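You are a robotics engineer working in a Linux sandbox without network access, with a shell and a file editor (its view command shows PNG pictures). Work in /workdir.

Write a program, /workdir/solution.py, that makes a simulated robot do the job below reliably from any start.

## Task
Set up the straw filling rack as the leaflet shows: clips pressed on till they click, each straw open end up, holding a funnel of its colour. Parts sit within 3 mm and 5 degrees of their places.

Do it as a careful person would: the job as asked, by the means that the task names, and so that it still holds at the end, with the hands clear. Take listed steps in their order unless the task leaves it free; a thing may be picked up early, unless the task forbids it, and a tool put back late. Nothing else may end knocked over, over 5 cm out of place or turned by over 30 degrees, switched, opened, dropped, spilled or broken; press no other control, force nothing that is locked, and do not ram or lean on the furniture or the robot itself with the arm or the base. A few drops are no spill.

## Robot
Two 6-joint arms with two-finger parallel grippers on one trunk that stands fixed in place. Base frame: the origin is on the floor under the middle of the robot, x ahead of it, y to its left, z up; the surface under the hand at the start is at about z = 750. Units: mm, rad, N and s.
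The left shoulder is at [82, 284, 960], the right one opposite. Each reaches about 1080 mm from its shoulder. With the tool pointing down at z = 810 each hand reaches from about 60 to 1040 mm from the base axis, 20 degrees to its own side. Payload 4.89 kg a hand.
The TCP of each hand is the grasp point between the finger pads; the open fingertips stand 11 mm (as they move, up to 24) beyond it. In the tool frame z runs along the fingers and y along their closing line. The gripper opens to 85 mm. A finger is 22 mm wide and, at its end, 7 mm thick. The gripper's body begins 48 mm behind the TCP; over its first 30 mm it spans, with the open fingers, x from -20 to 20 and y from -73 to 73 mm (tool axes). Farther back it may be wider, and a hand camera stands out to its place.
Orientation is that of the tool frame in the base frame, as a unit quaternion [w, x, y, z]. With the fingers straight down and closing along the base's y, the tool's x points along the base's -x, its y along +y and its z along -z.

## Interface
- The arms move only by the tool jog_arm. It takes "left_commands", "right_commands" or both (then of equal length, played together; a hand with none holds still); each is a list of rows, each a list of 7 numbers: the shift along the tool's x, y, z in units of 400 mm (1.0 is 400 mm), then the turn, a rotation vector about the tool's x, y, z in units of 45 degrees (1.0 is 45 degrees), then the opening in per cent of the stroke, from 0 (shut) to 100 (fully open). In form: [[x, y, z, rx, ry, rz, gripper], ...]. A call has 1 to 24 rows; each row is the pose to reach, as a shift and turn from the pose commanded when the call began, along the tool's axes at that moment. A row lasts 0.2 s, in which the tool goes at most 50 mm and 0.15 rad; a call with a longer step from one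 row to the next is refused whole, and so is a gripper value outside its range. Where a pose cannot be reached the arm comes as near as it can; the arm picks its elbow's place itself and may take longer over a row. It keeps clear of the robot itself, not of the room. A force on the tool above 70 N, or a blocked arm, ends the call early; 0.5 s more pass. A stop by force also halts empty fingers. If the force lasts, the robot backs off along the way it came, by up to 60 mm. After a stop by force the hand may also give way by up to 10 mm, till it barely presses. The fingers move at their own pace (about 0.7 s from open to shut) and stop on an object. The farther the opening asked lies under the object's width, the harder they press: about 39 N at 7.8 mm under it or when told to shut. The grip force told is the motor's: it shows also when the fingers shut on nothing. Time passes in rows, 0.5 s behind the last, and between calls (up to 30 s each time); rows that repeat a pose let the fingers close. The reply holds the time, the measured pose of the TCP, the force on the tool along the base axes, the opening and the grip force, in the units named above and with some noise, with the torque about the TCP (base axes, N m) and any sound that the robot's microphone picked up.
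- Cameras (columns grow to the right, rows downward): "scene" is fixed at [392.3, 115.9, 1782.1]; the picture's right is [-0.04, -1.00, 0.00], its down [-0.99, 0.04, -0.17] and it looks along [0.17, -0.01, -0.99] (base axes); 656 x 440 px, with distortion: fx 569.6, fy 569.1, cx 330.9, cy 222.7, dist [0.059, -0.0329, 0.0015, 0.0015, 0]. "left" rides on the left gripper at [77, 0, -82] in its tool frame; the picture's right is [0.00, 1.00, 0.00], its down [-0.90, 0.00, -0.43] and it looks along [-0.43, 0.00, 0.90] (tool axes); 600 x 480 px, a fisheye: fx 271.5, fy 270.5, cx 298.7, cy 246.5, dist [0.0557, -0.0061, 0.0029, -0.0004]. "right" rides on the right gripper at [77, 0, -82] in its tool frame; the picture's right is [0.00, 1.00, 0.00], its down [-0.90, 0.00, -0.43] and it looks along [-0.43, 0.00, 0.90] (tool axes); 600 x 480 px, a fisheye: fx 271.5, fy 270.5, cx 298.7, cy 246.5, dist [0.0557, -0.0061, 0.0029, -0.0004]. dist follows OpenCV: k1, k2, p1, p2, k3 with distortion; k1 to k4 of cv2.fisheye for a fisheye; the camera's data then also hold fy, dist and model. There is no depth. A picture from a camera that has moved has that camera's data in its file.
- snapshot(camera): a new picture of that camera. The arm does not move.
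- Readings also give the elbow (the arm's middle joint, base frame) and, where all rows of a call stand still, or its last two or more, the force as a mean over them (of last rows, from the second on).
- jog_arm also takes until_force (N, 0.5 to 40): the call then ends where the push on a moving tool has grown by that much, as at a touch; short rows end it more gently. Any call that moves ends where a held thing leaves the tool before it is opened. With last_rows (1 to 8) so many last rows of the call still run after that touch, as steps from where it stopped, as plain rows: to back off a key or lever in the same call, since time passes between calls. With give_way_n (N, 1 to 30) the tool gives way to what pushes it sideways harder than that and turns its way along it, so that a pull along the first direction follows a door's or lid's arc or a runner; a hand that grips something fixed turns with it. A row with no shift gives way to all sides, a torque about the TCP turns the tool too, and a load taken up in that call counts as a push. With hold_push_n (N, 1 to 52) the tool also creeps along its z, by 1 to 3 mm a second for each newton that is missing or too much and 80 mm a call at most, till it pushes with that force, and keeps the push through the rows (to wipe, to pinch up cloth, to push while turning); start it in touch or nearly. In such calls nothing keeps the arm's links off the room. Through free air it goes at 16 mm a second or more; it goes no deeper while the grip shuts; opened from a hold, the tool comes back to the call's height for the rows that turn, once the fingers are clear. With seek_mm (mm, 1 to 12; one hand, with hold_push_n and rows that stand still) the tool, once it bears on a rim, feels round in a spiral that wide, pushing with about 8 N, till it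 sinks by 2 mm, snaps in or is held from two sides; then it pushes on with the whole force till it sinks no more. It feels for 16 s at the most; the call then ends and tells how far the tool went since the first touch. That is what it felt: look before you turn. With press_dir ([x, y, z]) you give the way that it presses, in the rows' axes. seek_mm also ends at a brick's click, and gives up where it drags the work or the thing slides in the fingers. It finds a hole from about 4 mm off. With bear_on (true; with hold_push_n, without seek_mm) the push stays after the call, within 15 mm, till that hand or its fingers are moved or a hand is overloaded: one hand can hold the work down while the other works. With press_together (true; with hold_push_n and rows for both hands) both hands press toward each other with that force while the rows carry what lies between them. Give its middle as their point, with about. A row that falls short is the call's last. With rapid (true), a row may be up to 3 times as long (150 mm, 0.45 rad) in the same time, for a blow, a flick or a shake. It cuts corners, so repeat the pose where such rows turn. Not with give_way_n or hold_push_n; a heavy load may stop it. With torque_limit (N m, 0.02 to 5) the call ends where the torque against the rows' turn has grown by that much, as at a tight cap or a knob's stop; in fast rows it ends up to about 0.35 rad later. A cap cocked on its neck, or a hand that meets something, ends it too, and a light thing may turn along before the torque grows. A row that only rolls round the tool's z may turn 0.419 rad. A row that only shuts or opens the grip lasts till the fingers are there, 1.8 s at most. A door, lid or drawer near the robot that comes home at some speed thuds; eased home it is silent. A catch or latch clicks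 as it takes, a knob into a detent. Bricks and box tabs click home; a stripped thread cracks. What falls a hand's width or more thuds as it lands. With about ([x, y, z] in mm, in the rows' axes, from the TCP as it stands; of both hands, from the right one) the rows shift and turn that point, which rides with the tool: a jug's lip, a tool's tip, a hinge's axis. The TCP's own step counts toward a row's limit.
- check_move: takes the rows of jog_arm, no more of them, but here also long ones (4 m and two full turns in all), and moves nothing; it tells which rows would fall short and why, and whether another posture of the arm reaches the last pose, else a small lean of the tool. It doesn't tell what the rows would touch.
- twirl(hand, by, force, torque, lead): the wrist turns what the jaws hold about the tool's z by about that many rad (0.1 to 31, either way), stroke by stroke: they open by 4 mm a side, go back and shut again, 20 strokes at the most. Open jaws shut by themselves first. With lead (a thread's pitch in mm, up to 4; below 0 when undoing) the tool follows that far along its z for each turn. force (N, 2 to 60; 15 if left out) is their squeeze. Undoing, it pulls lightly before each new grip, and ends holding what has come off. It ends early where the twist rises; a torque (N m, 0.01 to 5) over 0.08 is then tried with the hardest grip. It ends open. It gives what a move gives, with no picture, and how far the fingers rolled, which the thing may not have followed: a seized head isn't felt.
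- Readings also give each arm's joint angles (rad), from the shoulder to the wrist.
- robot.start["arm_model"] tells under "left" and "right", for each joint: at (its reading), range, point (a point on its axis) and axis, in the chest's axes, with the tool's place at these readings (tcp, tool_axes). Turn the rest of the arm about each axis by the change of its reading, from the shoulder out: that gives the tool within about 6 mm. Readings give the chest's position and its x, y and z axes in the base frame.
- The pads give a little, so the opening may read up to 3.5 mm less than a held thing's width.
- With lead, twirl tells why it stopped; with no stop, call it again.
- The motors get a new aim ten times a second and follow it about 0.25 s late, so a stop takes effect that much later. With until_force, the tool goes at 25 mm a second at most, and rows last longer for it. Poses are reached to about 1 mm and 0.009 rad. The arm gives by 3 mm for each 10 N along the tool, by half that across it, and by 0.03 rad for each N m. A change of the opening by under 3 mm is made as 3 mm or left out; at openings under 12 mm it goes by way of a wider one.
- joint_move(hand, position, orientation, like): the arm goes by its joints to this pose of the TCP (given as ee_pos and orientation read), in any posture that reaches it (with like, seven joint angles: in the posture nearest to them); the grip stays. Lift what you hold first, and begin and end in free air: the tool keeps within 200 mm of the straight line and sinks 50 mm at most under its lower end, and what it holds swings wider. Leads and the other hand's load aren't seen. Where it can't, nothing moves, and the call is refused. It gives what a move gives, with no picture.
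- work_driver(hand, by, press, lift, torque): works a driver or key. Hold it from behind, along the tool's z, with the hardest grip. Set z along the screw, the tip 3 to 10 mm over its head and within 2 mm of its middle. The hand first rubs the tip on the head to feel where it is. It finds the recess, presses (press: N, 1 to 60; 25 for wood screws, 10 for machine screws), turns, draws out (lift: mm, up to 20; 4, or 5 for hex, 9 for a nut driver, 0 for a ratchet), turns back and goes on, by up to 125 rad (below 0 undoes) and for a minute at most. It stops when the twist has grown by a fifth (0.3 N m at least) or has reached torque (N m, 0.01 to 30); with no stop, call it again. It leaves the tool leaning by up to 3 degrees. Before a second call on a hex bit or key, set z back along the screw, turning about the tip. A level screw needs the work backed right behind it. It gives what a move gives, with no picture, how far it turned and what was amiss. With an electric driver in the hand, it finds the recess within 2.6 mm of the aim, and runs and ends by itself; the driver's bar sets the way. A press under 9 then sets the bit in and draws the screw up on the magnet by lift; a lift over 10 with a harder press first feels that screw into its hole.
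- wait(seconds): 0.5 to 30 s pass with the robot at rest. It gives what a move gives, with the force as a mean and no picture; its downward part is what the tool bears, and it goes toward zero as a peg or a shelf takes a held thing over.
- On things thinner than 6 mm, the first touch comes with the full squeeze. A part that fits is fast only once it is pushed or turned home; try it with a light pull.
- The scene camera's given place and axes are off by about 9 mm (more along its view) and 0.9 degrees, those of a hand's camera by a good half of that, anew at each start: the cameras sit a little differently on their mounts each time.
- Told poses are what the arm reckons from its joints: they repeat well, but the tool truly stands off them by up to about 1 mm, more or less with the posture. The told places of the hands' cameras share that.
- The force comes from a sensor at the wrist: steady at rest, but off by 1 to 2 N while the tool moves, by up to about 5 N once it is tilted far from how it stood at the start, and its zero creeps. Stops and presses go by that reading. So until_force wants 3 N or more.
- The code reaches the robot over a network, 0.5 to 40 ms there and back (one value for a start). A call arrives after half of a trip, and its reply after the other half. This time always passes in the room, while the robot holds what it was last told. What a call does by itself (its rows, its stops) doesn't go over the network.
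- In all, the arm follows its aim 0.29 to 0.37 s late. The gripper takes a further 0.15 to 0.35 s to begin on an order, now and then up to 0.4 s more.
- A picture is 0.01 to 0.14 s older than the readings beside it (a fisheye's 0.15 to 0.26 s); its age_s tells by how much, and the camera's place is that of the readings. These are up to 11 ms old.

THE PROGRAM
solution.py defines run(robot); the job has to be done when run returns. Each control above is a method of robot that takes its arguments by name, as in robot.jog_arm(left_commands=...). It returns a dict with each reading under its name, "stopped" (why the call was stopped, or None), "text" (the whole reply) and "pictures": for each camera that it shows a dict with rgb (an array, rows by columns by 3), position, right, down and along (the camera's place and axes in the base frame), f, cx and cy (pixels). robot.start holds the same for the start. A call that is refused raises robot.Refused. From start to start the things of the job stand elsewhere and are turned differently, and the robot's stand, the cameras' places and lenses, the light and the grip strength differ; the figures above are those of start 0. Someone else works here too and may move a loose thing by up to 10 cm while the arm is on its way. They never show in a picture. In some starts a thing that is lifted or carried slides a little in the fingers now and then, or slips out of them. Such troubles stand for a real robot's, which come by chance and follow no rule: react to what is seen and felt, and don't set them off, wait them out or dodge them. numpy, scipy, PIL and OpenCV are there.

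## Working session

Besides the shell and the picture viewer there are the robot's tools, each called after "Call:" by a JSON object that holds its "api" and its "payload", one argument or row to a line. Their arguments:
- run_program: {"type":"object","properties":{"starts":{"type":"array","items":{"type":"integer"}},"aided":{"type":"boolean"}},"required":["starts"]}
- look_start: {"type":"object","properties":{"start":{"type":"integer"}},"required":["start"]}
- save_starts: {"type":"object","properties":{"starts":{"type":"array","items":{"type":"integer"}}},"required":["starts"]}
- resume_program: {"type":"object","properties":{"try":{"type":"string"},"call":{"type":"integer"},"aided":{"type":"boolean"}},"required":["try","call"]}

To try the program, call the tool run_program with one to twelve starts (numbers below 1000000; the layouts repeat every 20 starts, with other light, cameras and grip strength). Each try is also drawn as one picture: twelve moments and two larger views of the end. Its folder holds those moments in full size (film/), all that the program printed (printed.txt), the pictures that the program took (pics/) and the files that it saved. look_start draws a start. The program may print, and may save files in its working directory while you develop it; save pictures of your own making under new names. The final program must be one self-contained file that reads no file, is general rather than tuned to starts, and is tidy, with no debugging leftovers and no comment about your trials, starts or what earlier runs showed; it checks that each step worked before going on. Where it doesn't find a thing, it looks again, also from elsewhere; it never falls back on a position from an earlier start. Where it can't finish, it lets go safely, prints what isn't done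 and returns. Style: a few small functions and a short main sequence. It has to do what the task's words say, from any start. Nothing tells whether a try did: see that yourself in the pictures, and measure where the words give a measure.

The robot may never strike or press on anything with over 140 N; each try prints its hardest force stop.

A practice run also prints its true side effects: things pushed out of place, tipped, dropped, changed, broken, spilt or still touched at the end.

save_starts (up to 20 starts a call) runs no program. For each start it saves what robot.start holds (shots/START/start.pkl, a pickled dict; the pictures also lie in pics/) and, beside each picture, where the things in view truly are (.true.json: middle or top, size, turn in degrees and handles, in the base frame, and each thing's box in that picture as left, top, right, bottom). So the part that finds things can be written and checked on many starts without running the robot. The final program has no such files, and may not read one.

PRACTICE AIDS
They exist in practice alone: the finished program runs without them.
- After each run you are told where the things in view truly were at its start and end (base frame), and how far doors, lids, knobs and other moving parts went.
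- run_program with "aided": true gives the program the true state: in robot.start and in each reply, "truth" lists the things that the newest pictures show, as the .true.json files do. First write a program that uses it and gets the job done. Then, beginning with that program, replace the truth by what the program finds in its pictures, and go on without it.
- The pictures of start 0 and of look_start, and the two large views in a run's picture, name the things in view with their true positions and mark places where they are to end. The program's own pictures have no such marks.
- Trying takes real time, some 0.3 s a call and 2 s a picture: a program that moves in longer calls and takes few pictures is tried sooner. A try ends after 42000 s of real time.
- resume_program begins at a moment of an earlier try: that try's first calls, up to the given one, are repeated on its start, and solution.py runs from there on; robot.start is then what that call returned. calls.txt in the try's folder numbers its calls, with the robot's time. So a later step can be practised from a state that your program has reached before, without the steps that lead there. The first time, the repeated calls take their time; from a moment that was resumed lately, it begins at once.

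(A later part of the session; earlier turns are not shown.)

```bash
cd /workdir && cat src/b_vision.py
```

```text
# ---------------------------------------------------------------- pictures

COLOURS = ("white", "blue", "red", "yellow", "green", "wood")
TINTS = {"blue": (0.58, 1, 2.2), "red": (3.0, 1, 1.35), "yellow": (0.97, 1, 0.27), "green": (0.46, 1, 0.47)}
GAMMA = 2.2
LIGHT = np.linspace(0, 1, 256, dtype=np.float32) ** GAMMA
WIDE_SEARCH = (9, 5, 2.5, 1.5)
AREA = np.array([[200.0, -640.0], [1140.0, 720.0]])


def cells(step):
    """The points of the table's working area, as a grid."""
    x, y = np.meshgrid(*[np.arange(a, b, step) for a, b in AREA.T], indexing="ij")
    return np.stack([x, y, np.full_like(x, TABLE)], -1).astype(np.float32)


def sample(image, pixels, how=cv2.INTER_LINEAR):
    """The image's values at these pixels; bytes count from 0 to 1."""
    values = cv2.remap(image, pixels.astype(np.float32), None, how)
    return values / np.float32(255) if image.dtype == np.uint8 else values


class Camera:
    """What is learnt of a hand camera: how it sits on its mount, and how it shows the wood."""

    def __init__(self):
        self.error, self.wood = np.eye(4), None


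class View:
    """A picture of a hand camera, with its pixels sorted by colour."""

    def __init__(self, picture, camera, tool, opening):
        self.lens, self.camera, self.tool, self.opening = picture, camera, tool, opening
        self.rgb = np.ascontiguousarray(picture["rgb"], np.uint8)
        self.told = frame(np.c_[picture["right"], picture["down"], picture["along"]], picture["position"])
        self.mask_gripper()
        self.colours = self.sort_colours()

    @property
    def pose(self):
        return self.told @ self.camera.error

    def project(self, points):
        q = apply(inv(self.pose).astype(points.dtype), points)
        radius = np.hypot(q[..., 0], q[..., 1]) + 1e-6
        theta = np.minimum(np.arctan2(radius, q[..., 2]), 1.7)
        k1, k2, k3, k4 = map(float, self.lens["dist"][:4])
        t2 = theta * theta
        scale = theta * (1 + t2 * (k1 + t2 * (k2 + t2 * (k3 + t2 * k4)))) / radius
        return np.stack([self.lens["f"] * scale * q[..., 0] + self.lens["cx"] - 0.5,
                         self.lens["fy"] * scale * q[..., 1] + self.lens["cy"] - 0.5], -1)

    def mask_gripper(self):
        """Marks the pixels that show the room: inside the lens's circle and off the gripper."""
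        mask = np.zeros(self.rgb.shape[:2], np.uint8)
        cv2.circle(mask, (int(self.lens["cx"]), int(self.lens["cy"])), int(1.17 * self.lens["f"]), 255, -1)
        for solid in gripper(self.opening)[:-2]:
            outline = self.project(apply(self.tool, np.array([e[0] for e in solid.rim + solid.edges])))
            cv2.fillConvexPoly(mask, cv2.convexHull(outline.round().astype(np.int32)), 0)
        self.clear = cv2.erode(mask, np.ones((5, 5)), borderValue=0)

    def without(self, part):
        """This view with the held part, if there is one, blanked out."""
        if part:
            outline = cv2.convexHull(self.project(apply(part.pose, part.shape.skin[::5])).round().astype(np.int32))
            covered = cv2.dilate(cv2.fillConvexPoly(np.zeros_like(self.clear), outline, 1), np.ones((13, 13))) > 0
            for image in (self.clear, *self.colours.values()):
                image[covered] = 0
        return self

    def sort_colours(self):
        """How well each pixel suits each colour, judged against the colour of the table."""
        log = np.log(cv2.GaussianBlur(self.rgb.astype(np.float32), (0, 0), 0.7) + 4)
        if self.camera.wood is None:
            table = log[(self.clear > 0) & (log[..., 0] > log[..., 2] + 0.3) & (log[..., 1] > 4)]
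            self.camera.wood = np.median(table - table[:, 1:2], 0) + np.median(table[:, 1])
        r, g, b = np.moveaxis(log - self.camera.wood, -1, 0)
        u, v = r - g, b - g
        wood = (abs(u + 0.4 * v) < 0.07) & (v > -0.25) & (v < 0.11) & (g > -1.0)
        light = g - np.median(g[wood & (self.clear > 0)]) if wood.mean() > 0.05 else g
        maps = (ramp(v, 0.08, 0.16) * ramp(v, 0.6, 0.5) * ramp(abs(u + 0.15), 0.3, 0.2) * ramp(light, -0.3, -0.1),
                ramp(v - u, 0.75, 0.95) * ramp(v, 0.4, 0.5), ramp(u, 0.15, 0.45) * ramp(v, -0.25, -0.1),
                ramp(v, -0.2, -0.45) * ramp(abs(u), 0.3, 0.2), ramp(u, -0.22, -0.42) * ramp(v, 0.08, -0.17), wood)
        return {name: (m * self.clear).astype(np.uint8) for name, m in zip(COLOURS, maps)}


# ---------------------------------------------------------------- measuring by edges

def visible_edges(part, view, others):
    """The edge samples of part that view should show: points, directions, ways out, on the outline?"""
    shape, eye = part.shape, view.pose[:3, 3]
    point, along, one, two = np.moveaxis(shape.edges @ part.pose[:3, :3].T, 1, 0)
    point = point + part.pose[:3, 3]
    ray = unit(eye - point)
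    facing = np.c_[dot(one, ray), dot(two, ray)]
    crease = facing.min(1) > 0
    swap = np.where(crease, two[:, 2] > one[:, 2] + 0.3, facing[:, 0] <= 0) & ~shape.on_hole
    out = unit(np.cross(along, ray))
    out *= np.sign(dot(out, np.where(swap[:, None], one, two)))[:, None]
    worn = point + shape.bevel * ~shape.on_hole[:, None] * (np.where(crease[:, None], unit(one + two), out) - one - two)
    if part.colour == "white":
        keep = np.where(swap, facing[:, 1], facing[:, 0]) > 0.15
    else:
        keep = np.where(crease, (facing.min(1) > 0.3) & (not shape.round), facing.max(1) > 0)
    keep = np.where(shape.on_hole, (facing[:, 0] > 0.3) & ~(crease & shape.round), keep)
    keep &= sample(view.clear, view.project(point)[None])[0] > 0.9
    if point[:, 2].min() < TABLE + 28 and point[:, 2].max() > TABLE + 100:
        keep &= point[:, 2] > TABLE + 36                    # a tall part's foot sits in something
    point, worn, along, out, hole = point[keep], worn[keep], along[keep], out[keep], shape.on_hole[keep]
    if not len(point):
        return point, along, out, hole
    outline = np.isinf(part.entry(eye, point + 0.4 * out))
    keep = (part.entry(eye, point + 0.1 * out) > 0.995) & (outline | hole | (not shape.round))
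    for other in others:
        for side in (-1.0, 1.5):
            keep &= other.entry(eye, point + side * out) > 0.99
    return worn[keep], along[keep], out[keep], outline[keep]


def find_edges(part, view, others, reach):
    """Searches across the part's edges, reach pixels each way.

    Gives the edges' points, their normals in the picture and the pixels where they
    were found, and the normals of all the edge samples that should be in view.
    """
    point, along, out, outline = visible_edges(part, view, others)
    if not len(point):
        return point, *np.zeros((3, 0, 2))
    pixel = view.project(point)
    tangent = unit(view.project(point + 0.1 * along) - pixel)
    normal = tangent[:, ::-1] * [1, -1]
    normal *= np.sign(dot(normal, view.project(point + 0.1 * out) - pixel))[:, None]
    steps = np.arange(-reach - 2, reach + 2.1, 0.5)
    line = pixel[:, None] + steps[:, None] * normal[:, None]
    image = cv2.LUT(view.rgb, LIGHT)
    light = np.mean([sample(image, line + k * tangent[:, None], cv2.INTER_CUBIC) for k in (-1, 0, 1)], 0)
    slope = ndimage.gaussian_filter1d(light, 1.4, axis=1, order=1, mode="nearest")
    if part.colour in TINTS:
        tint = unit((np.exp(view.camera.wood) * TINTS[part.colour]) ** GAMMA)
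        glossy = part.shape.round & (abs(along @ part.pose[:3, 2]) > 0.5)
        ignored = np.where(glossy[:, None], unit(np.ones(3)), tint)[:, None]          # glare or shading
        slope -= 0.9 * (dot(slope, ignored) * outline[:, None])[..., None] * ignored
    strength = norm(slope, axis=2)
    deep, within, beyond = (sample(view.colours[part.colour], line[:, 4:-4] + k * normal[:, None]) for k in (-4, -2, 2))
    inside, outside = np.max([deep * part.shape.round, within, beyond * ~outline[:, None]], 0), beyond * outline[:, None]
    before, peak, after = strength[:, 3:-5], strength[:, 4:-4], strength[:, 5:-3]
    contrast = 230 * peak / (abs(light[:, 4:-4]).mean(2) + 0.005) ** 0.55
    merit = (contrast * (contrast > 3.5) * (peak >= before) * (peak > after) * inside * (inside > 0.25)
             * (1 - 0.6 * outside) * np.exp(-(steps[4:-4] / reach) ** 2)
             * (sample(view.clear, line)[:, 4:-4] > 0.9))
    best = np.arange(len(point)), merit.argmax(1)
    a, b, c = before[best], peak[best], after[best]
    offset = steps[4:-4][best[1]] + 0.25 * (c - a) / np.maximum(2 * b - a - c, 1e-9)
    found = merit[best] > 0
    return point[found], normal[found], (pixel + offset[:, None] * normal)[found], normal


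def crosswise_share(part, view):
    """The share of part's edges that match view, counting those that run across the picture."""
    point, normal, found, expected = find_edges(part, view, (), 2.5)
    matching = abs(dot(found - view.project(point), normal)) < 1.7
    return (normal[matching, 1] ** 2).sum() / max((expected[:, 1] ** 2).sum(), 3)


def motion_rows(pivot, points, gradient):
    """How the edges move in the picture with shifts and turns in the frame pivot."""
    local = gradient @ pivot[:3, :3]
    return np.c_[local, np.radians(np.cross(apply(inv(pivot), points), local))]


def small_move(six):
    return shift(*six[:3]) @ turn(*six[3:6])


def fit(part, views, slack, others=(), pivot=None, reaches=(5, 2.5, 1.5), camera=None):
    """Moves part till its edges match the views; gives the share of edges that do.

    slack tells how far it may be off: three shifts and three turns, in the frame pivot
    (level and in the part's middle if left out). With camera, that is calibrated too.
    """
    pivot = shift(*part.middle) if pivot is None else pivot
    others = [o for o in others if o is not part]
    start, mount = part.pose, camera.error if camera else None
    stiffness = np.diag(1 / np.r_[slack, 0.1, [5, 5, 5, 1, 1, 1] if camera else []] ** 2)
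    idle = part.shape.round * start[:3, 2] @ pivot[:3, :3]
    x, share = np.zeros(len(stiffness)), 0.0
    for reach in reaches:
        back = inv(part.pose)
        edges = [find_edges(part, view, others, reach) for view in views]
        for scale in (0.6, 0.4, 0.25, 0.25):
            rows, errors = [], []
            for view, (point, normal, found, _) in zip(views, edges):
                point = apply(part.pose @ back, point)
                pixel = view.project(point)
                gradient = np.stack([dot(view.project(point + 0.1 * e) - pixel, normal) * 10 for e in (X, Y, Z)], 1)
                rows.append(np.c_[motion_rows(pivot, point, gradient), np.ones(len(point)),
                                  -motion_rows(view.pose, point, gradient)][:, :len(x)])
                errors.append(dot(found - pixel, normal) - x[6])
            rows, errors = np.concatenate(rows), np.concatenate(errors)
            rows[:, 3:6] -= np.outer(rows[:, 3:6] @ idle, idle)
            weighted = rows.T * min(2, 100 * len(views) / (len(rows) + 1)) / (1 + (errors / (scale * reach)) ** 2)
            x += np.linalg.solve(weighted @ rows + stiffness, weighted @ errors - stiffness @ x)
            part.pose = pivot @ small_move(x) @ inv(pivot) @ start
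            if camera:
                camera.error = mount @ small_move(x[7:])
        share = (abs(errors) < 0.9).sum() / max(sum(len(e[3]) for e in edges), 20)
    return share


def measure(part, views, others):
    """Fits a part that rests on something, as standing straight if the views allow it."""
    straight = replace(part, pose=level(part.middle, part.pose[:3, 0]) @ shift(*-part.shape.middle))
    others = [o for o in others if o is not part]
    as_straight = fit(straight, views, (3, 3, 2, 0.1, 0.1, 5), others, reaches=WIDE_SEARCH) if part.stands else -1
    share = fit(part, views, (3, 3, 3, 5, 5, 5), others, reaches=WIDE_SEARCH)
    if as_straight > share - 0.1:
        share, part.pose = as_straight, straight.pose
    return share


def mark_contrast(part, views, others):
    """How clearly the views show part's marks. Marks out of sight are likelier than missing ones, most of all underneath."""
    light, dark, facing = np.moveaxis(part.shape.marks @ part.pose[:3, :3].T, 1, 0)
    points, contrasts = np.stack([light, dark]) + part.pose[:3, 3], []
    for view in views:
        eye, pixels = view.pose[:3, 3], view.project(points)
        seen = (dot(facing, unit(eye - points[1])) > 0.3) & (sample(view.clear, pixels).min(0) > 0.9)
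        for other in others:
            seen &= other.entry(eye, points[1]) > 0.99
        blue = np.log(sample(view.rgb, pixels)[..., 2] + 0.03)
        contrasts += list((blue[0] - blue[1])[seen])
    return np.percentile(contrasts, 70) if contrasts else 0.15 - 0.02 * facing[:, 2].mean()


# ---------------------------------------------------------------- finding things

class Survey:
    """What the views together show at each point of the space over the table."""

    STEP = 4.0
    LEVELS = np.arange(2.0, 240.0, STEP)

    def __init__(self, views):
        self.views = views
        table = cells(self.STEP)
        self.origin = table[0, 0] + UP * self.LEVELS[0]
        stacks = [np.dstack([*(v.colours[c] for c in COLOURS), v.clear]) for v in views]
        self.votes = np.empty((*table.shape[:2], len(self.LEVELS), len(COLOURS) + 1), np.float16)
        for i, z in enumerate(self.LEVELS):
            self.votes[:, :, i] = sum(sample(stack, v.project(table + np.float32(UP * z))) for v, stack in zip(views, stacks))
        self.wood, self.seen = (self.votes[..., i].astype(np.float32) for i in (-2, -1))
        free = self.wood > np.clip(0.2 * self.seen, 0.6, 1.6)
        self.heights = np.where(free.any(2), free.argmax(2), len(self.LEVELS)) * self.STEP
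        self.in_the_open = ndimage.uniform_filter(free.any(2) * 1.0, 15) > 0.55

    def presence(self, colour, known=()):
        """1 where all views show this colour, 0 where some look through to the table, -1 off the table."""
        share = self.votes[..., COLOURS.index(colour)] / np.maximum(self.seen, 2.5)
        if colour == "white":                               # walls and leaflet are white too
            share = share ** 2.5 * (self.LEVELS < self.heights[..., None] + 26)
        for part in known:
            if part.colour == colour:
                index = (apply(part.pose, part.shape.skin) - self.origin) / self.STEP + 0.5
                for below in range(5):
                    share[tuple(np.clip(index - UP * below, 0, np.array(share.shape) - 1).astype(int).T)] = 0
        return np.where(self.in_the_open[..., None], share * np.exp(-0.6 * self.wood), -1)

    def guesses(self, shape, presence, rest, count):
        """Rough poses, with their merits, in which shape covers its colour and has little of it around."""
        rng = np.random.default_rng(0)
        seeds = self.origin + np.argwhere(presence > 0.35) * self.STEP
        if not len(seeds):
            return []
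        presence = np.pad(presence, 1, constant_values=-1)
        presence[:, :, 0] = presence[:, :, 1] * 0.5
        core = rng.permutation(filled(shape.solids, 2, far=-1))[:120] - shape.middle
        halo = rng.permutation(filled(shape.solids, 3, near=4, far=8))[:400]
        away = unit(halo - shape.skin[[norm(shape.skin - p, axis=1).argmin() for p in halo]])
        halo, corners = halo - shape.middle, shape.corners - shape.middle

        def read(points, axes, centres):
            index = ((points @ axes.transpose(0, 2, 1) + (centres - self.origin)[:, None]) / self.STEP + 1.5).astype(int)
            return presence[tuple(np.moveaxis(np.clip(index, 0, np.array(presence.shape) - 1), -1, 0))]

        def merit(axes, centres, points=400):
            gap = centres[:, 2] + (axes[:, 2] @ corners.T).min(1) - TABLE
            sideways = abs(axes[:, 2] @ away[:points].T) < 0.6
            around = dot(abs(read(halo[:points], axes, centres)), sideways) / (sideways.sum(1) + 0.1)
            unlikely = 0.4 * ramp(gap, 6, 30) + ramp(gap, -2, -30) + 0.4 * norm(axes[:, 2] - rest[2, :3], axis=1)
            return read(core[:points], axes, centres).mean(1) - around - unlikely

        odds = np.where(abs(seeds[:, 2] + apply(rest, corners)[:, 2].min() - TABLE - 7) < 11, 1, 0.03)
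        total = min(40 * len(seeds), 80000)
        centres = rng.choice(seeds, total, p=odds / odds.sum())
        axes = Rotation.from_euler("z", rng.uniform(0, 2 * np.pi, (total, 1))).as_matrix() @ rest[:3, :3]
        rough = [merit(axes[i:i + 5000], centres[i:i + 5000], 30) for i in range(0, total, 5000)]
        best = spread(centres, np.concatenate(rough), 25 * count)
        axes, centres = axes[best], centres[best]
        merits = merit(axes, centres)
        for size in np.geomspace(7, 1, 120):
            twist = rng.normal(0, min(size / norm(corners, axis=1).max(), 0.1), centres.shape) * [0.5, 0.5, 1]
            tried = Rotation.from_rotvec(twist).as_matrix() @ axes, centres + rng.normal(0, size * 0.7, centres.shape)
            new = merit(*tried)
            better = new > merits
            axes[better], centres[better], merits[better] = tried[0][better], tried[1][better], new[better]
        return [(merits[i], frame(axes[i], centres[i]) @ shift(*-shape.middle))
                for i in spread(centres, merits, count) if merits[i] > 0.1]

    def nearest(self, point):
        """The views that show point from closest by."""
        showing = [v for v in self.views if sample(v.clear, v.project(point)[None, None])[0, 0] > 0.9]
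        return sorted(showing, key=lambda v: norm(v.pose[:3, 3] - point))[:7]

    def find(self, shape, colour, count, known=()):
        """Up to count parts of this kind, other than the known ones."""
        rated, presence = [], self.presence(colour, known)
        for rest in shape.rests:
            for merit, pose in self.guesses(shape, presence, rest, 16 if colour == "white" else 6):
                part = Part(shape, colour, pose)
                views = self.nearest(part.middle)
                share = fit(part, views, (5, 5, 5, 10, 10, 10), known, reaches=(8, 6, 4, 2.5, 1.5)) if len(views) > 1 else 0
                if share > 0.4:
                    rated.append((share + merit, part))
        parts = []
        for _, part in sorted(rated, key=lambda pair: -pair[0]):
            if not any(overlap(part, other) for other in (*known, *parts)):
                parts.append(part)
        return parts[:count]

    def spots(self):
        """Points of the table that lie well away from its edges."""
        inland = ndimage.distance_transform_edt(np.pad(self.in_the_open, 1))[1:-1, 1:-1] * self.STEP > 110
        return cells(self.STEP)[::5, ::5][inland[::5, ::5]]

    def clutter(self, parts):
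        """Points on all that stands on the table besides these parts; what is out of sight counts as tall."""
        unseen = ~self.in_the_open
        heights = np.where(unseen, np.minimum(290, 4 * self.STEP * ndimage.distance_transform_edt(unseen)), self.heights)
        heights[ndimage.binary_dilation(unseen, iterations=3) & ~unseen] = 0
        heights[:np.argmax(self.in_the_open.mean(1) > 0.5) + 4] = 0             # in front of the table
        taken = np.zeros(heights.shape, bool)
        for part in parts:
            index = (apply(part.pose, part.shape.skin) - self.origin)[:, :2] / self.STEP + 0.5
            taken[tuple(np.clip(index, 0, np.array(taken.shape) - 1).astype(int).T)] = True
        heights[ndimage.distance_transform_edt(~taken) < 3] = 0
        solid = np.arange(2, 300, self.STEP) < heights[..., None]
        return self.origin + np.argwhere(solid & ~ndimage.binary_erosion(solid, border_value=1)) * self.STEP


def spread(centres, merits, count):
    """The indices of the best poses that lie apart."""
    merits, chosen = merits.copy(), []
    while len(chosen) < count and merits.max() > -1:
        chosen.append(merits.argmax())
        merits[norm(centres - centres[chosen[-1]], axis=1) < 14] = -1
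    return chosen


def overlap(part, other):
    """Do the two take up the same space?"""
    points = apply(inv(other.pose) @ part.pose, part.shape.skin[::7])
    return (np.min([s.distance(points) for s in other.shape.solids], 0) < 1).mean() > 0.3
```

```bash
cd /workdir && cat src/c_arm.py
```

```text
# ---------------------------------------------------------------- the arms

class Mishap(Exception):
    """A step did not work out."""


def hand_pose(position, yaw=0.0, pointing=-UP):
    return shift(*position) @ swing(-UP, pointing) @ turn(z=yaw) @ turn(y=180)


def nudged(pose, move, twist):
    """pose, shifted and turned on the spot along the base axes."""
    return frame(turn(*twist)[:3, :3] @ pose[:3, :3], pose[:3, 3] + move)


class Posture:
    """How an arm stands to give the tool this pose."""

    UPPER_ARM, FOREARM, SIDE_STEP, KNUCKLE, HAND, ROLL = 425.0, 392.0, 134.0, 100.0, 242.0, 160.0

    def __init__(self, arm, pose):
        wrist = apply(pose, -self.HAND * Z)
        x, y, _ = wrist - arm.shoulder
        heading = np.arctan2(y, x) + arm.sign * np.arcsin(min(1, self.SIDE_STEP / np.hypot(x, y)))
        across = np.array([-np.sin(heading), np.cos(heading), 0])
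        ahead = unit(np.cross(pose[:3, 2], across))
        knuckle = wrist - self.KNUCKLE * ahead
        end = knuckle + arm.sign * self.SIDE_STEP * across
        line, span = unit(end - arm.shoulder), norm(end - arm.shoulder)
        along = min(self.UPPER_ARM, (span ** 2 + self.UPPER_ARM ** 2 - self.FOREARM ** 2) / (2 * span))
        elbow = arm.shoulder + along * line + np.sqrt(self.UPPER_ARM ** 2 - along ** 2) * np.cross(line, across)
        self.joints = np.r_[np.linspace(end, elbow, 6), [wrist, knuckle, (knuckle + end) / 2]]
        self.spare = self.UPPER_ARM + self.FOREARM - 10 - span
        self.roll = np.degrees(np.arctan2(ahead @ pose[:3, 1], -ahead @ pose[:3, 0]))
        self.folded = span < 175
        self.cramped = (x < 200 or norm(self.joints[:, :2], axis=1).min() < 200
                        or norm(self.joints[:, :2] - (82, -284 * arm.sign), axis=1).min() < 260)
        self.in_reach = self.spare > 0 and not self.folded and not self.cramped
        self.possible = self.in_reach and abs(self.roll) < self.ROLL and -0.95 < arm.sign * across @ pose[:3, 2] < 0.72


class Arm:
    """One arm, with its camera and the part that it holds."""

    def __init__(self, robot, side):
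        self.robot, self.side, self.sign = robot, side, 1 if side == "left" else -1
        self.shoulder = np.array([60.0, 420.0 * self.sign, 960.0])
        self.home = hand_pose((360, 430 * self.sign, 1160))
        self.camera, self.rng = Camera(), np.random.default_rng(0)
        self.held = self.hold = self.gripped = None
        self.read(robot.start)
        self.aim, self.asked = self.pose, FULLY_OPEN

    @property
    def is_out(self):
        return norm(self.pose - self.home) > 5

    def read(self, reply):
        w, *xyz = reply[f"{self.side}_orientation"]
        self.pose = frame(Rotation.from_quat([*xyz, w]).as_matrix(), reply[f"{self.side}_ee_pos"])
        self.opening, self.squeeze = reply[f"{self.side}_grip_width"], reply[f"{self.side}_gripper_force"]
        self.force, self.text = np.array(reply[f"{self.side}_ft_force"]), reply.get("text", "")
        if self.held:
            self.held.pose = self.pose @ self.hold

    def follow(self, poses, **how):
        """Plays the poses as rows; tells why it stopped early, if it did."""
        for first in range(0, len(poses), 20):
            batch = poses[first:first + 20]
            rows = [np.r_[step[:3, 3] / 400, rotvec(step) / 45, 100 * self.asked / FULLY_OPEN].tolist()
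                    for step in inv(self.aim) @ np.array(batch)]
            try:
                reply = self.robot.jog_arm(**{f"{self.side}_commands": rows}, **how)
            except self.robot.Refused as refusal:
                raise Mishap(f"a move of the {self.side} arm was refused: {refusal}") from refusal
            self.read(reply)
            self.aim = self.pose if reply["stopped"] else batch[-1]
            if self.held and (self.squeeze < 4 or self.opening < self.asked + 0.2 or "left the tool" in self.text):
                lost, self.held = self.held, None
                raise Mishap(f"the {lost} slipped out of the fingers")
            if reply["stopped"]:
                return reply["stopped"]
        move, twist = self.miss()
        self.aim = nudged(self.aim, move - np.clip(move, -0.6, 0.6), twist - np.clip(twist, -0.35, 0.35))
        return None

    def miss(self):
        """How far the tool stands off its aim: a shift and a turn."""
        return self.pose[:3, 3] - self.aim[:3, 3], rotvec(self.pose @ inv(self.aim))

    def line(self, start, end, step=45.0):
        """Poses from start to end, with the wrist rolling evenly between them."""
        def spaced(count):
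            poses = [(hand_pose(p[:3], 0, p[3:6]), p[6]) for p in np.linspace(*ends, count + 1)]
            return [pose @ turn(z=roll - Posture(self, pose).roll) for pose, roll in poses]

        ends = [np.r_[pose[:3, 3], pose[:3, 2], Posture(self, pose).roll] for pose in (start, end)]
        rough = spaced(10)
        length = 10 * max(max(norm(d[:3, 3]), 5.8 * norm(rotvec(d))) for d in inv(rough[:-1]) @ rough[1:])
        return spaced(int(length / step) + 1)[1:]

    def within_reach(self, pose):
        """pose, drawn toward the middle of the arm's range as far as is needed."""
        way = unit((620, 300 * self.sign) - apply(pose, -Posture.HAND * Z)[:2])
        near = (shift(*distance * way) @ pose for distance in range(0, 400, 3))
        pose = next((p for p in near if Posture(self, p).in_reach), pose)
        roll = Posture(self, pose).roll
        return pose @ turn(z=np.clip(roll, -Posture.ROLL, Posture.ROLL) - roll)

    def move(self, *corners, step=45.0):
        """Goes through free air, in straight lines, and comes to rest; goes back if it falls short."""
        poses = [pose for a, b in zip((self.aim, *corners), corners) for pose in self.line(a, b, step) + [b]]
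        if self.follow(poses + poses[-1:]):
            raise Mishap(f"the {self.side} arm was stopped on its way")
        if norm(self.pose[:3, 3] - poses[-1][:3, 3]) > 6:
            self.aim = poses[-1]
            self.follow(poses[::-1] + poses[:1] * 2)
            raise Mishap(f"the {self.side} arm fell short of its aim")

    def creep(self, poses, force=4.0):
        """Follows the poses till the hand touches something; tells whether it did."""
        return self.follow(poses + poses[-1:], until_force=force) is not None

    def settle(self, target, points):
        """Comes to target anew till these points of the tool's frame stand right over their places."""
        for attempt in range(30):
            detour = shift(z=5) @ target @ small_move(self.rng.choice([-1, 1], 6) * self.rng.uniform(0.7, 1.3, 6)
                                                      * [2.2, 2.2, 0, 1.2, 1.2, 1.2])
            self.follow([detour] * 2 + [target] * 3)
            error = (apply(self.pose, points) - apply(target, points))[:, :2]
            if norm(error, axis=1).max() < 0.25 + 0.012 * attempt:
                return
            self.aim = nudged(self.aim, *0.2 * np.array(self.miss()))

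    def set_opening(self, width):
        self.asked = float(np.clip(width, 0, FULLY_OPEN))
        self.follow([self.aim] * 5)

    def look(self):
        picture = self.robot.snapshot(camera=self.side)["pictures"][self.side]
        return View(picture, self.camera, self.pose, self.opening)

    def body(self):
        """Points on the gripper and on what it holds, in the tool's frame."""
        points = gripper_points(round(self.opening))
        return np.r_[points, apply(self.hold, self.held.shape.edges[:, 0])] if self.held else points
```

```bash
cd /workdir && cat src/d_bench.py
```

```text
# ---------------------------------------------------------------- the workbench

@dataclass(frozen=True)
class Step:
    """One part of the leaflet, with its place along the base and over the base's foot."""
    shape: Shape
    colour: str
    x: float
    z: float

    def __str__(self):
        return f"{self.colour} {self.shape.name}"


ROW = list(zip(("red", "red", "yellow", "yellow", "green", "green"), WELLS))
LEAFLET = [Step(BAR, "blue", 0, 22), *[Step(UPRIGHT, "white", x, 6) for x in POSTS],
           Step(PLATE, "white", 0, 112), *[Step(CLIP, "blue", x, 120) for x in POSTS],
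           *[Step(STRAW, colour, x, 26) for colour, x in ROW], *[Step(FUNNEL, colour, x, 158.3) for colour, x in ROW]]

OVERVIEWS = ((460, 60, 1050, 0), (790, 60, 1060, 0), (820, 300, 1060, -70), (780, 330, 1060, 30),
             (620, 370, 1050, 0), (600, 220, 1050, 80), (460, 300, 1040, -50))
CALIBRATION_VIEWS = ((-130, 15, 320), (-45, -10, 360), (30, 25, 310), (100, 0, 320))


class Bench:
    """The table with what is known to be on it, and the arms over it."""

    def __init__(self, robot):
        self.arms = [Arm(robot, "left"), Arm(robot, "right")]
        self.base, self.mounted, self.loose = None, {}, []
        self.clutter, self.spots = np.zeros((1, 3)), None

    @property
    def rack(self):
        return [self.base, *self.mounted.values()] if self.base else []

    @property
    def parts(self):
        return self.rack + self.loose

    def at(self, shape, x=0):
        return next(part for step, part in self.mounted.items() if step.shape is shape and step.x == x)

    def on_rack(self, part):
        return (abs(apply(inv(self.base.pose) @ part.pose, part.shape.skin)[:, :2]) < (150, 30)).all(1).any()

    def free_spot(self, part):
        """A point of the table with room around it, in easy reach and near to part."""
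        points = self.obstacles(part).data
        room = cKDTree(points[points[:, 2] > TABLE + 8, :2]).query(self.spots[:, :2])[0]
        remote = np.maximum(0, abs(self.spots[:, :2] - (670, 0)) - (100, 400)).sum(1)
        return self.spots[np.argmax(np.minimum(room, 170) - remote - 0.05 * norm(self.spots - part.middle, axis=1))]

    # -- getting about

    def arm_for(self, point):
        """The arm to work over point: the one that is out already, unless the other reaches it much better."""
        over = hand_pose(point + 90 * UP)
        return max(self.arms, key=lambda arm: min(Posture(arm, over).spare, 60) + 30 * arm.is_out)

    def way_out(self, part):
        """The shifts that take part out of its holder, from under the guide plate, or just up."""
        across, height = apply(inv(self.base.pose) @ part.pose, part.shape.corners).T[1:]
        if self.on_rack(part) and height.max() < 100 and any(p.shape is PLATE for p in self.rack):
            side = np.sign(across.mean())
            return [12 * UP, 12 * UP + side * (45 - (side * across).min()) * self.base.pose[:3, 1]]
        return [max(40, part.shape.travel + 10) * part.pose[:3, 2] if part.stands else 40 * UP]

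    def obstacles(self, without):
        return cKDTree(np.concatenate([self.clutter] + [apply(p.pose, p.shape.skin) for p in self.parts if p is not without]))

    def travel(self, arm, target):
        """Takes the hand up, over to target and down, no higher than things are in the way."""
        for other in self.arms:
            if other is not arm and target is not arm.home and other.is_out:
                self.travel(other, other.home)
        obstacles, body = self.obstacles(arm.held), arm.body()
        for level in np.arange(min(arm.aim[2, 3], target[2, 3]), 1260, 15):
            corners = [arm.within_reach(shift(z=max(0, level - end[2, 3])) @ end) for end in (arm.aim, target)]
            way = corners[:1] + arm.line(*corners, step=22)
            if all(is_free(arm, pose, body, obstacles) and not Posture(arm, pose).folded for pose in way):
                return arm.move(*corners, target)
        raise Mishap("there is no free way for the hand")

    def look_from(self, arm, pose):
        """A view from pose, or from as far above it as is safe."""
        obstacles, body, pose = self.obstacles(arm.held), arm.body(), arm.within_reach(pose)
        while not is_free(arm, pose, body, obstacles):
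            pose = arm.within_reach(shift(z=10) @ pose)
        self.travel(arm, pose)
        return arm.look().without(arm.held)

    def study(self, arm, tool, points, aside=55):
        """Views of each point from both sides, with the hand turned like tool."""
        distance = max(20, apply(tool, 0 * Z)[2] - apply(tool, arm.body())[:, 2].min()) + 65
        return [self.look_from(arm, frame(tool[:3, :3], point) @ shift(-20, side, -distance))
                for point in points for side in (-aside, aside)]

    # -- taking stock

    def overview(self, jitter):
        views = []
        for arm in sorted(self.arms, key=lambda a: not a.is_out):
            if arm.asked < FULLY_OPEN:
                self.travel(arm, arm.home)
                arm.set_opening(FULLY_OPEN)
            for place in OVERVIEWS:
                x, y, z, yaw = place + jitter * arm.rng.uniform([-60, -50, 0, -50], [0, 50, 40, 50])
                views.append(self.look_from(arm, hand_pose((x, arm.sign * y, z), arm.sign * yaw)))
        return views

    def calibrate(self):
        """Finds the base and, on its edges, how the cameras sit; gives the views taken."""
        for attempt in range(3):
            views = self.overview(jitter=attempt > 0)
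            survey = Survey(views)
            self.clutter = survey.clutter([])
            for _, guess in survey.guesses(BASE, survey.presence("white"), np.eye(4), 1):
                middle = apply(guess, BASE.middle) * [1, 1, 0] + TABLE * UP
                for arm, (yaw, lean, distance) in product(sorted(self.arms, key=lambda a: not a.is_out), CALIBRATION_VIEWS):
                    pose = hand_pose(middle, arm.sign * yaw) @ turn(y=lean) @ shift(0.43 * distance - 77, 0, 70 - 0.9 * distance)
                    views.append(self.look_from(arm, pose))
                base = Part(BASE, "white", level(middle, guess[:3, 0] * -np.sign(guess[1, 0])))
                shares = [fit(base, [v for v in views if v.camera is arm.camera], (10, 10, 1, 0.1, 0.1, 5),
                              reaches=(14, 8, 4, 2.5, 1.5), camera=arm.camera) for arm in self.arms]
                if min(shares) > 0.8:
                    self.base = base
                    return [View(v.lens, v.camera, v.tool, v.opening) for v in views]
            for arm in self.arms:
                arm.camera = Camera()
        raise Mishap("the base was not found")

    def take_stock(self, views):
        """Finds the rack, the loose parts and whatever else stands about."""
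        survey = Survey(views)
        if not self.track_base(survey.nearest(self.base.middle)):
            for base in survey.find(BASE, "white", 1):
                self.carry_rack(min((base.pose @ spin for spin in BASE.spins), key=lambda pose: norm(pose - self.base.pose)))
        self.loose = []
        for (shape, colour), count in Counter((s.shape, s.colour) for s in LEAFLET).items():
            count -= sum(p.shape is shape and p.colour == colour for p in self.parts)
            self.loose += survey.find(shape, colour, count, self.parts) if count else []
        self.clutter, self.spots = survey.clutter(self.parts), survey.spots()

    def carry_rack(self, pose):
        """Notes a new pose of the base, which takes along what stands on it."""
        change = level(pose[:3, 3], pose[:3, 0]) @ inv(self.base.pose)
        for part in self.rack:
            part.pose = change @ part.pose

    def track_base(self, views):
        """Measures the base anew; tells whether it is still about where it was."""
        base = Part(BASE, "white", self.base.pose)
        found = fit(base, views, (3, 3, 1, 0.01, 0.01, 2), self.rack[1:], reaches=(8, 4, 2.5, 1.5)) > 0.65
        if found:
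            self.carry_rack(base.pose)
        return found

    def seat(self, step):
        """The pose in which step's part sits on the rack as it stands, and the parts that bear it."""
        place, along = apply(self.base.pose, (step.x, 0, step.z)), self.base.pose[:3, 0]
        if step.shape is PLATE:
            posts = [self.at(UPRIGHT, x) for x in POSTS]
            middle = (posts[0].top + posts[1].top) / 2
            return level(np.r_[middle[:2], place[2]], posts[1].top - posts[0].top), posts
        if step.shape is STRAW:
            guides = [self.at(BAR), self.at(PLATE)]
            well, hole = (p.top + p.pose[:3, 0] * np.sign(p.pose[:3, 0] @ along) * step.x for p in guides)
            foot = well + (hole - well) * (place - well)[2] / (hole - well)[2]
            return shift(*foot) @ swing(UP, hole - well) @ level(0 * Z, along), guides[1:]
        if step.shape in (CLIP, FUNNEL):
            post = self.at(UPRIGHT if step.shape is CLIP else STRAW, step.x)
            return level(np.r_[post.top[:2], place[2]], along), [post]
        return level(place, along), []


def clearance(arm, pose, body, obstacles):
    """The gap between obstacles and the arm with this body at pose; 30 at the most."""
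    joints = Posture(arm, pose).joints
    return min(30, obstacles.query(apply(pose, body), distance_upper_bound=30)[0].min(),
               obstacles.query(joints, distance_upper_bound=100)[0].min() - 68, joints[:, 2].min() - 68 - TABLE)


def is_free(arm, pose, body, obstacles):
    return apply(pose, body)[:, 2].min() > TABLE + 55 and clearance(arm, pose, body, obstacles) > 20
```

```bash
cd /workdir && cat src/e_job.py
```

```text
# ---------------------------------------------------------------- planning

@dataclass
class Plan:
    """Which arm takes a part by what grip, and the part's poses as it is taken and put."""
    cost: float
    arm: Arm = None
    width: float = None
    grip: np.ndarray = None
    start: np.ndarray = None
    goal: np.ndarray = None


@lru_cache(None)
def grips(shape):
    """The ways to hold shape, the plainest first: cost, width and the tool's pose in the part's frame."""
    ways, skin = [], shape.skin[::len(shape.skin) // 700 + 1]
    for lean, (rank, (closing, width, pinches, depths)) in product(sorted(range(-168, 181, 12), key=abs), enumerate(shape.grips)):
        pointing, solids = -Y if closing is Z else -Z, gripper(width + 7)
        for (order, pinch), depth in product(enumerate(pinches), depths):
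            grip = (frame(np.c_[np.cross(closing, pointing), closing, pointing], pinch)
                    @ turn(y=lean) @ shift(z=depth - fingertip(width)))
            if min(solid.distance(apply(inv(grip), skin)).min() for solid in solids) > 3:
                hidden = 2 * ramp(-apply(inv(grip), shape.feet)[:, 0].max(), 5, 45)
                ways.append((1.5 * rank + 0.3 * order + (depths[0] - depth) / 3 + hidden, width, grip))
    return ways


def spun(shape, pose, cost=0.0):
    """The poses that leave a part of this shape the same, each with that cost."""
    return [(cost, pose @ spin) for spin in shape.spins]


def best_pose(arm, options, grip, width, rise, obstacles, limit=np.inf, margin=3.0):
    """Of the (cost, pose) options for a part, the one where the hand has it easiest, if that costs less than limit."""
    tools = np.array([pose for _, pose in options]) @ grip
    tilts, body = np.arccos(np.clip(-tools[:, 2, 2], -1, 1)), gripper_points(round(width + FINGER_ROOM))
    costs = np.array([cost for cost, _ in options]) + tilts + tilts ** 2 + 3 * abs(tools[:, 2, 1])
    lowest = tools[:, 2, 3] + (tools[:, 2, :3] @ np.r_[body, gripper_points(round(width))].T).min(1)
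    costs[(tilts > 1.55 - 0.05 * margin) | (lowest < TABLE + margin / 2)] = np.inf
    best = np.inf, None
    for i in np.argsort(costs):
        if costs[i] >= min(best[0], limit):
            break
        postures = [Posture(arm, pose) for pose in (tools[i], shift(z=rise) @ tools[i], tools[i] @ shift(z=-45))]
        cost = costs[i] + abs(postures[0].roll) / 500 + ramp(postures[1].spare, 200, 0) ** 2 / 2
        if all(posture.possible for posture in postures) and cost < min(best[0], limit):
            gap = min(clearance(arm, shift(z=up) @ tools[i] @ shift(z=-back), body, obstacles)
                      for back, up in ((0, 0), (25, 0), (45, 25), (45, 70)))
            cost += 3 * ramp(gap, 20, 2) ** 2
            if gap > margin and cost < min(best[0], limit):
                best = cost, options[i][1]
    return best


def choose(bench, part, goals, obstacles, limit=np.inf, whim=0):
    """The best plan for bringing part to one of the (cost, pose) goals; with whim, others get their turn."""
    shape, best = part.shape, Plan(limit)
    for (cost, width, grip), arm in product(grips(shape), bench.arms):
        cost += whim * arm.rng.random()
        taking, start = best_pose(arm, spun(shape, part.pose), grip, width, shape.travel + 30, obstacles, best.cost - cost)
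        if taking < np.inf:
            putting, goal = best_pose(arm, goals, grip, width, shape.travel + 25, obstacles, best.cost - cost - taking)
            if putting < np.inf:
                best = Plan(cost + taking + putting, arm, width, grip, start, goal)
    return best


# ---------------------------------------------------------------- picking

def inspect(bench, part):
    """Looks at part from four sides, to see which way round it lies."""
    axis = min(part.pose[:3, :3].T, key=lambda v: abs(v[2]))
    arm, yaw = bench.arm_for(part.middle), np.degrees(np.arctan2(axis[1], axis[0])) % 90
    views = [view for a in (yaw, yaw - 90) for view in bench.study(arm, hand_pose(part.middle, a), [part.middle], aside=115)]
    if measure(part, views, bench.parts) < 0.35:
        raise Mishap(f"the {part} is not where it was")
    part.pose = max((part.pose @ flip for flip in part.shape.flips),
                    key=lambda pose: mark_contrast(replace(part, pose=pose), views, bench.rack))
    measure(part, views, bench.parts)


def pick(bench, part, plan):
    """Measures the part from close by, grips it and lifts it."""
    arm, part.pose = plan.arm, plan.start
    views = bench.study(arm, part.pose @ plan.grip, [apply(part.pose @ plan.grip, 15 * Z)])
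    if measure(part, views, bench.parts) < 0.4:
        raise Mishap(f"the {part} is not where it was")
    arm.set_opening(plan.width + FINGER_ROOM)
    bench.travel(arm, arm.within_reach(part.pose @ plan.grip @ shift(z=-45)))
    views.append(arm.look())
    measure(part, views, bench.parts)
    if fit(part, views[-1:], (0.2, 0.2, 0.05, 0.01, 0.01, 0.2), bench.parts) < 0.35:
        raise Mishap(f"the {part} has been moved")
    tool = part.pose @ plan.grip
    arm.move(tool @ shift(z=-28))
    if arm.creep(arm.line(arm.aim, tool, 2.5)) and norm(arm.pose[:3, 3] - tool[:3, 3]) > 3:
        raise Mishap(f"the fingers met something on the way to the {part}")
    arm.set_opening(plan.width - (2.5 if part.shape.round else 8))
    if arm.squeeze < 9:
        arm.set_opening(arm.asked - 3.2)
    if arm.squeeze < 4 or abs(arm.opening - plan.width) > 4.5:
        raise Mishap(f"the fingers missed the {part}")
    arm.held = part
    arm.hold = arm.gripped = between_pads(inv(arm.pose) @ part.pose, plan.grip)
    arm.move(*[shift(*move) @ arm.aim for move in bench.way_out(part)], step=8)


def between_pads(hold, grip):
    """The part's pose in the tool's frame once the pads have centred it and laid it flat."""
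    error = hold @ grip
    return shift(error[0, 3], 0, error[2, 3]) @ turn(y=rotvec(error)[1]) @ inv(grip)


def measure_hold(arm, doubt=0):
    """Sees how the part sits in the fingers; tells whether it has slid, which doubt makes likelier."""
    part, view, pivot, gripped = arm.held, arm.look(), arm.pose @ shift(z=15), arm.pose @ arm.gripped

    def slid(sunk, swung):
        trial = replace(part, pose=shift(z=-sunk) @ pivot @ turn(y=swung) @ inv(pivot) @ gripped)
        fit(trial, [view], (0.4, 0.3, 1.2, 0.3, 3, 0.3), pivot=pivot, reaches=WIDE_SEARCH)
        change = inv(pivot) @ trial.pose @ inv(gripped) @ pivot
        return crosswise_share(trial, view) - 0.02 * (norm(change[:3, 3]) + norm(rotvec(change))), trial.pose

    part.pose = gripped
    fit(part, [view], (0.4, 0.3, 0.5, 0.15, 0.3, 0.2), pivot=pivot)
    arm.hold, unmoved = inv(arm.pose) @ part.pose, crosswise_share(part, view)
    if unmoved < 0.4 + 0.03 * doubt:
        share, pose = max((slid(*start) for start in product((0, 5, 10), (0, -6, 6))), key=lambda pair: pair[0])
        if share > unmoved + 0.22:
            arm.hold = arm.gripped = inv(arm.pose) @ pose
            return True
    return False


def best_push(arm, part, obstacles):
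    """The stroke of the closed fingertips that takes part farthest from the obstacles."""
    points, body = apply(part.pose, part.shape.skin[::10]), gripper_points(0)
    low = np.r_[part.middle[:2], points[:, 2].min() + 10]

    def rated(heading, yaw, *lean):
        way = turn(z=heading)[:3, 0]
        behind = low + way * (((points - low) @ way).min() - 18)
        first = hand_pose(behind, yaw, np.r_[lean, -1]) @ shift(z=-fingertip(0))
        stroke = [shift(*move) @ first for move in (60 * UP, 0 * way, 30 * way, 60 * way)]
        room = [obstacles.query(points + distance * way)[0].min() for distance in (0, 15, 30, 45)]
        free = min(room) > min(3, room[0] - 1) and all(
            Posture(arm, pose).possible and clearance(arm, pose, body, obstacles) > 3 for pose in stroke)
        return free * room[-1] / (2 + norm(lean)), stroke

    limits = np.array([180, 180, 0.7, 0.7])
    merit, stroke = max((rated(*draw) for draw in arm.rng.uniform(-limits, limits, (1500, 4))), key=lambda pair: pair[0])
    if not merit:
        raise Mishap(f"the fingers cannot get at the {part}")
    return stroke


def push_clear(bench, part):
    """Pushes a part that cannot be gripped out into the open."""
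    arm = bench.arm_for(part.middle)
    above, first, _, last = best_push(arm, part, bench.obstacles(part))
    bench.travel(arm, above)
    arm.set_opening(0)
    arm.creep(arm.line(above, first, 3) + arm.line(first, last, 3), force=6)
    arm.move(arm.within_reach(arm.aim @ shift(z=-60)), step=10)


def fetch(bench, step, whim):
    """Picks up a part for step; gives the arm that holds it."""
    parts = [p for p in bench.loose if p.shape is step.shape and p.colour == step.colour]
    if not parts:
        raise Mishap(f"no {step} is in sight")
    seats = spun(step.shape, bench.seat(step)[0])
    part = min(parts, key=lambda p: (not bench.on_rack(p), choose(bench, p, seats, bench.obstacles(p), whim=whim).cost))
    if len(part.shape.flips) > 1 and not (part.shape is STRAW and part.stands):
        inspect(bench, part)
    plan = choose(bench, part, seats, bench.obstacles(part), whim=whim)
    if plan.arm:
        measure_seat(bench, plan.arm, step, plan.goal @ plan.grip)
        pick(bench, part, plan)
        return plan.arm
    plan = choose(bench, part, resting_places(bench, step, part), bench.obstacles(part), whim=whim)
    if not plan.arm:
        push_clear(bench, part)
        raise Mishap(f"the {part} had to be pushed into the open")
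    pick(bench, part, plan)
    measure_hold(plan.arm)
    raise Mishap(f"the {part} has to be laid down and gripped anew")


# ---------------------------------------------------------------- placing

# Where to try when a part catches: mm along the pads and across them.
FEELING = np.array([(0, 0), (1, 0.4), (-1, -0.4), (-0.4, 1), (0.4, -1), (2.1, 0), (-2.1, 0), (0.8, 1.7), (-0.8, -1.7),
                    (1.6, -1.3), (-1.6, 1.3), (3.2, 0), (-3.2, 0), (4.4, 0), (-4.4, 0)])


def measure_seat(bench, arm, step, tool):
    """Measures the rack around step's place, with the hand upright but turned like tool; gives the views taken."""
    seat, bearers = bench.seat(step)
    views = bench.study(arm, swing(tool[:3, 2], -UP) @ tool, apply(seat, step.shape.feet + Z * step.shape.travel))
    if not bench.track_base(views):
        raise Mishap("the rack is not where it was")
    for part in bearers:
        measure_mounted(part, views, bench.rack)
    return views


def measure_mounted(part, views, rack):
    """Corrects the pose of a part on the rack if the views show it there; tells whether they do."""
    trial, lean = replace(part), {BAR: 0.1, PLATE: 0.3, FUNNEL: 3}.get(part.shape, 1)
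    seen = fit(trial, views, (1, 1, 1, lean, lean, 0.7), [p for p in rack if p is not part], reaches=(8, 4, 2.5, 1.5)) > 0.45
    if seen:
        part.pose = trial.pose
    return seen


def slide_in(arm, shape, seat):
    """Lowers the held part from over its seat, slowly where it may catch; gives the height left."""
    heights = [shape.travel + 3.0]
    while heights[-1] > -12:
        heights.append(heights[-1] - (0.8 if any(-4 < heights[-1] - h < 6 for h in (-9, 0, 14, shape.travel)) else 3.5))
    tools = [seat @ shift(z=h) @ inv(arm.hold) for h in heights]
    arm.settle(tools[0], apply(arm.hold, shape.feet))
    if not arm.creep(tools[1:]):
        arm.move(tools[0], step=8)
        raise Mishap(f"the {arm.held} found nothing to rest on")
    return (inv(seat) @ arm.held.pose)[2, 3]


def handiest(bench, arm, options):
    """The pose among options in which the held part is best put down."""
    rise, obstacles = arm.held.shape.travel + 12, bench.obstacles(arm.held)
    _, pose = best_pose(arm, options, inv(arm.hold), arm.opening, rise, obstacles, margin=1)
    if pose is None:
        raise Mishap(f"the {arm.held} cannot be put down as it is held")
    return pose


def insert(bench, arm, step):
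    """Brings the held part over its place and slides it in, feeling around if it catches."""
    shape = step.shape
    measure_hold(arm)
    seat = handiest(bench, arm, spun(shape, bench.seat(step)[0]))
    bench.travel(arm, arm.within_reach(seat @ shift(z=shape.travel + 35) @ inv(arm.hold)))
    entry, at_entry, misses, catches = 0 * Z, True, 0, []
    for _ in range(len(FEELING) + 3):
        misses = 0 if measure_hold(arm, misses) else misses % len(FEELING)
        closing = arm.hold[1, :3]
        aside = FEELING[misses] @ np.array([np.cross(closing, Z), closing])
        entry, lean = (aside, 0 * Z) if at_entry else (entry, 1.3 * aside)
        aim = (handiest(bench, arm, [(0, seat)]) @ shift(*entry + shape.travel * Z)
               @ swing(Z, lean + shape.travel * Z) @ shift(z=-shape.travel))
        above = aim @ shift(z=shape.travel + 8) @ inv(arm.hold)
        arm.move(above, step=8)
        height = slide_in(arm, shape, aim)
        if height < 7.5 and arm.pose[2, 3] < max(catches, default=np.inf) - 4:
            return
        catches.append(arm.pose[2, 3])
        at_entry, misses = height > shape.travel - 30, misses + 1
        arm.move(above, step=8)
    raise Mishap(f"the {step} does not go into its place")


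def press_home(bench, step):
    """Pushes step's clip down with the closed fingertips till it clicks."""
    top, across = apply(bench.seat(step)[0], Z * CLIP.height), bench.base.pose[:3, 1]
    arm = bench.arm_for(top)
    touch = hand_pose(top + UP * fingertip(0), np.degrees(np.arctan(across[1] / across[0])))
    bench.travel(arm, shift(z=35) @ touch)
    arm.set_opening(0)
    arm.creep(arm.line(arm.aim, shift(z=-2) @ touch, 1.6))
    for force in (15, 25, 35, 44, 52, 52):
        arm.follow([arm.aim] * 10, hold_push_n=force)
        if "snap" in arm.text or "click" in arm.text:
            break
    else:
        print(f"the {step} was pressed hard, but no click was heard")
    arm.follow([shift(z=height) @ arm.aim for height in (5, 10, 20, 35, 50, 50, 50)])
    arm.set_opening(FULLY_OPEN)


def let_go(arm):
    """Opens the fingers and draws them back."""
    arm.held = None
    if arm.squeeze > 2:
        arm.set_opening(arm.opening + FINGER_ROOM)
    arm.move(arm.within_reach(arm.aim @ shift(z=-40)), step=10)


def resting_places(bench, step, part):
    """The (cost, pose) options for laying part on a free spot, rated by how easily it is mounted from there."""
    shape, spot, obstacles, options = part.shape, bench.free_spot(part), bench.obstacles(part), []
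    seats = spun(shape, bench.seat(step)[0])
    for rest, yaw in product([*shape.rests, *shape.flips[1:], part.pose], range(0, 360, 45)):
        pose = turn(z=yaw) @ frame(rest[:3, :3], 0 * Z) @ shift(*-shape.middle)
        pose = shift(*spot - UP * apply(pose, shape.corners)[:, 2].min()) @ pose
        cost = 20 - 6 * pose[2, 2]
        if pose[2, 2] > -0.5:
            cost = choose(bench, replace(part, pose=pose), seats, obstacles, limit=cost).cost
        for fall in (0, 8):
            options += spun(shape, shift(z=fall) @ pose, cost + 1.5 * fall)[::6 if shape.round else 1]
    return options


def set_down(bench, arm, step):
    """Lays the held part on a free spot of the table."""
    tool = handiest(bench, arm, resting_places(bench, step, arm.held)) @ inv(arm.hold)
    bench.travel(arm, shift(z=35) @ tool)
    arm.creep(arm.line(arm.aim, shift(z=-3) @ tool, 1.2))
    let_go(arm)


def misplacement(bench, step, part):
    """How far part is from its place on the base: mm and degrees."""
    error = inv(bench.base.pose @ shift(step.x, 0, step.z)) @ part.pose
    askew = 0 if step.shape.round else angle(abs(error[:3, 0]), X)
    return norm(apply(error, step.shape.middle) - step.shape.middle), max(angle(error[:3, 2], Z), askew)


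def is_seated(bench, step):
    """Looks whether step's part sits in its place; it counts as mounted only then."""
    part = bench.mounted[step] = Part(step.shape, step.colour, bench.seat(step)[0])
    seated, arm = False, bench.arm_for(part.top)
    try:
        seen = measure_mounted(part, measure_seat(bench, arm, step, arm.aim), bench.rack)
        off, askew = misplacement(bench, step, part)
        seated = seen and off < 3 and askew < 5
    finally:
        if not seated:
            del bench.mounted[step]
    return seated


# ---------------------------------------------------------------- the job

def free_hands(bench, step):
    """Lays down what is held and draws back a hand that is down among the things."""
    for arm in bench.arms:
        if arm.held:
            set_down(bench, arm, step)
        elif not is_free(arm, arm.pose, arm.body(), bench.obstacles(None)):
            let_go(arm)


def recover(bench, step):
    """Frees the hands and looks at everything anew, step's place too."""
    free_hands(bench, step)
    bench.mounted.pop(step, None)
    views = bench.overview(jitter=True)
    bench.take_stock(views)
    if is_seated(bench, step):
        bench.take_stock(views)


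def mount(bench, step, whim):
    """Puts step's part in its place, unless it is there, and checks that it sits right."""
    if step not in bench.mounted:
        arm = fetch(bench, step, whim)
        insert(bench, arm, step)
        bench.loose.remove(arm.held)
        bench.mounted[step] = arm.held
        let_go(arm)
    if step.shape is CLIP:
        press_home(bench, step)
    if not is_seated(bench, step):
        raise Mishap(f"the {step} does not sit right")


def complete(bench, step):
    """Does step, starting over after each mishap; tells whether it got done."""
    for attempt in range(12):
        try:
            if attempt:
                recover(bench, step)
            mount(bench, step, whim=np.clip(2 * attempt - 2, 0, 8))
            return True
        except Mishap as mishap:
            print(mishap)
    return False


def run(robot):
    bench = Bench(robot)
    last_look = [step for step in LEAFLET if step.shape is FUNNEL]
    try:
        bench.take_stock(bench.calibrate())
        for step in LEAFLET + last_look:
            if not complete(bench, step) and step not in last_look:
                break
        free_hands(bench, step)
        for arm in bench.arms:
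            bench.travel(arm, arm.home)
    except Mishap as mishap:
        print(mishap)
    missing = [str(step) for step in LEAFLET if step not in bench.mounted]
    print("Not in place: " + ", ".join(missing) if missing else "The rack is set up.")
```

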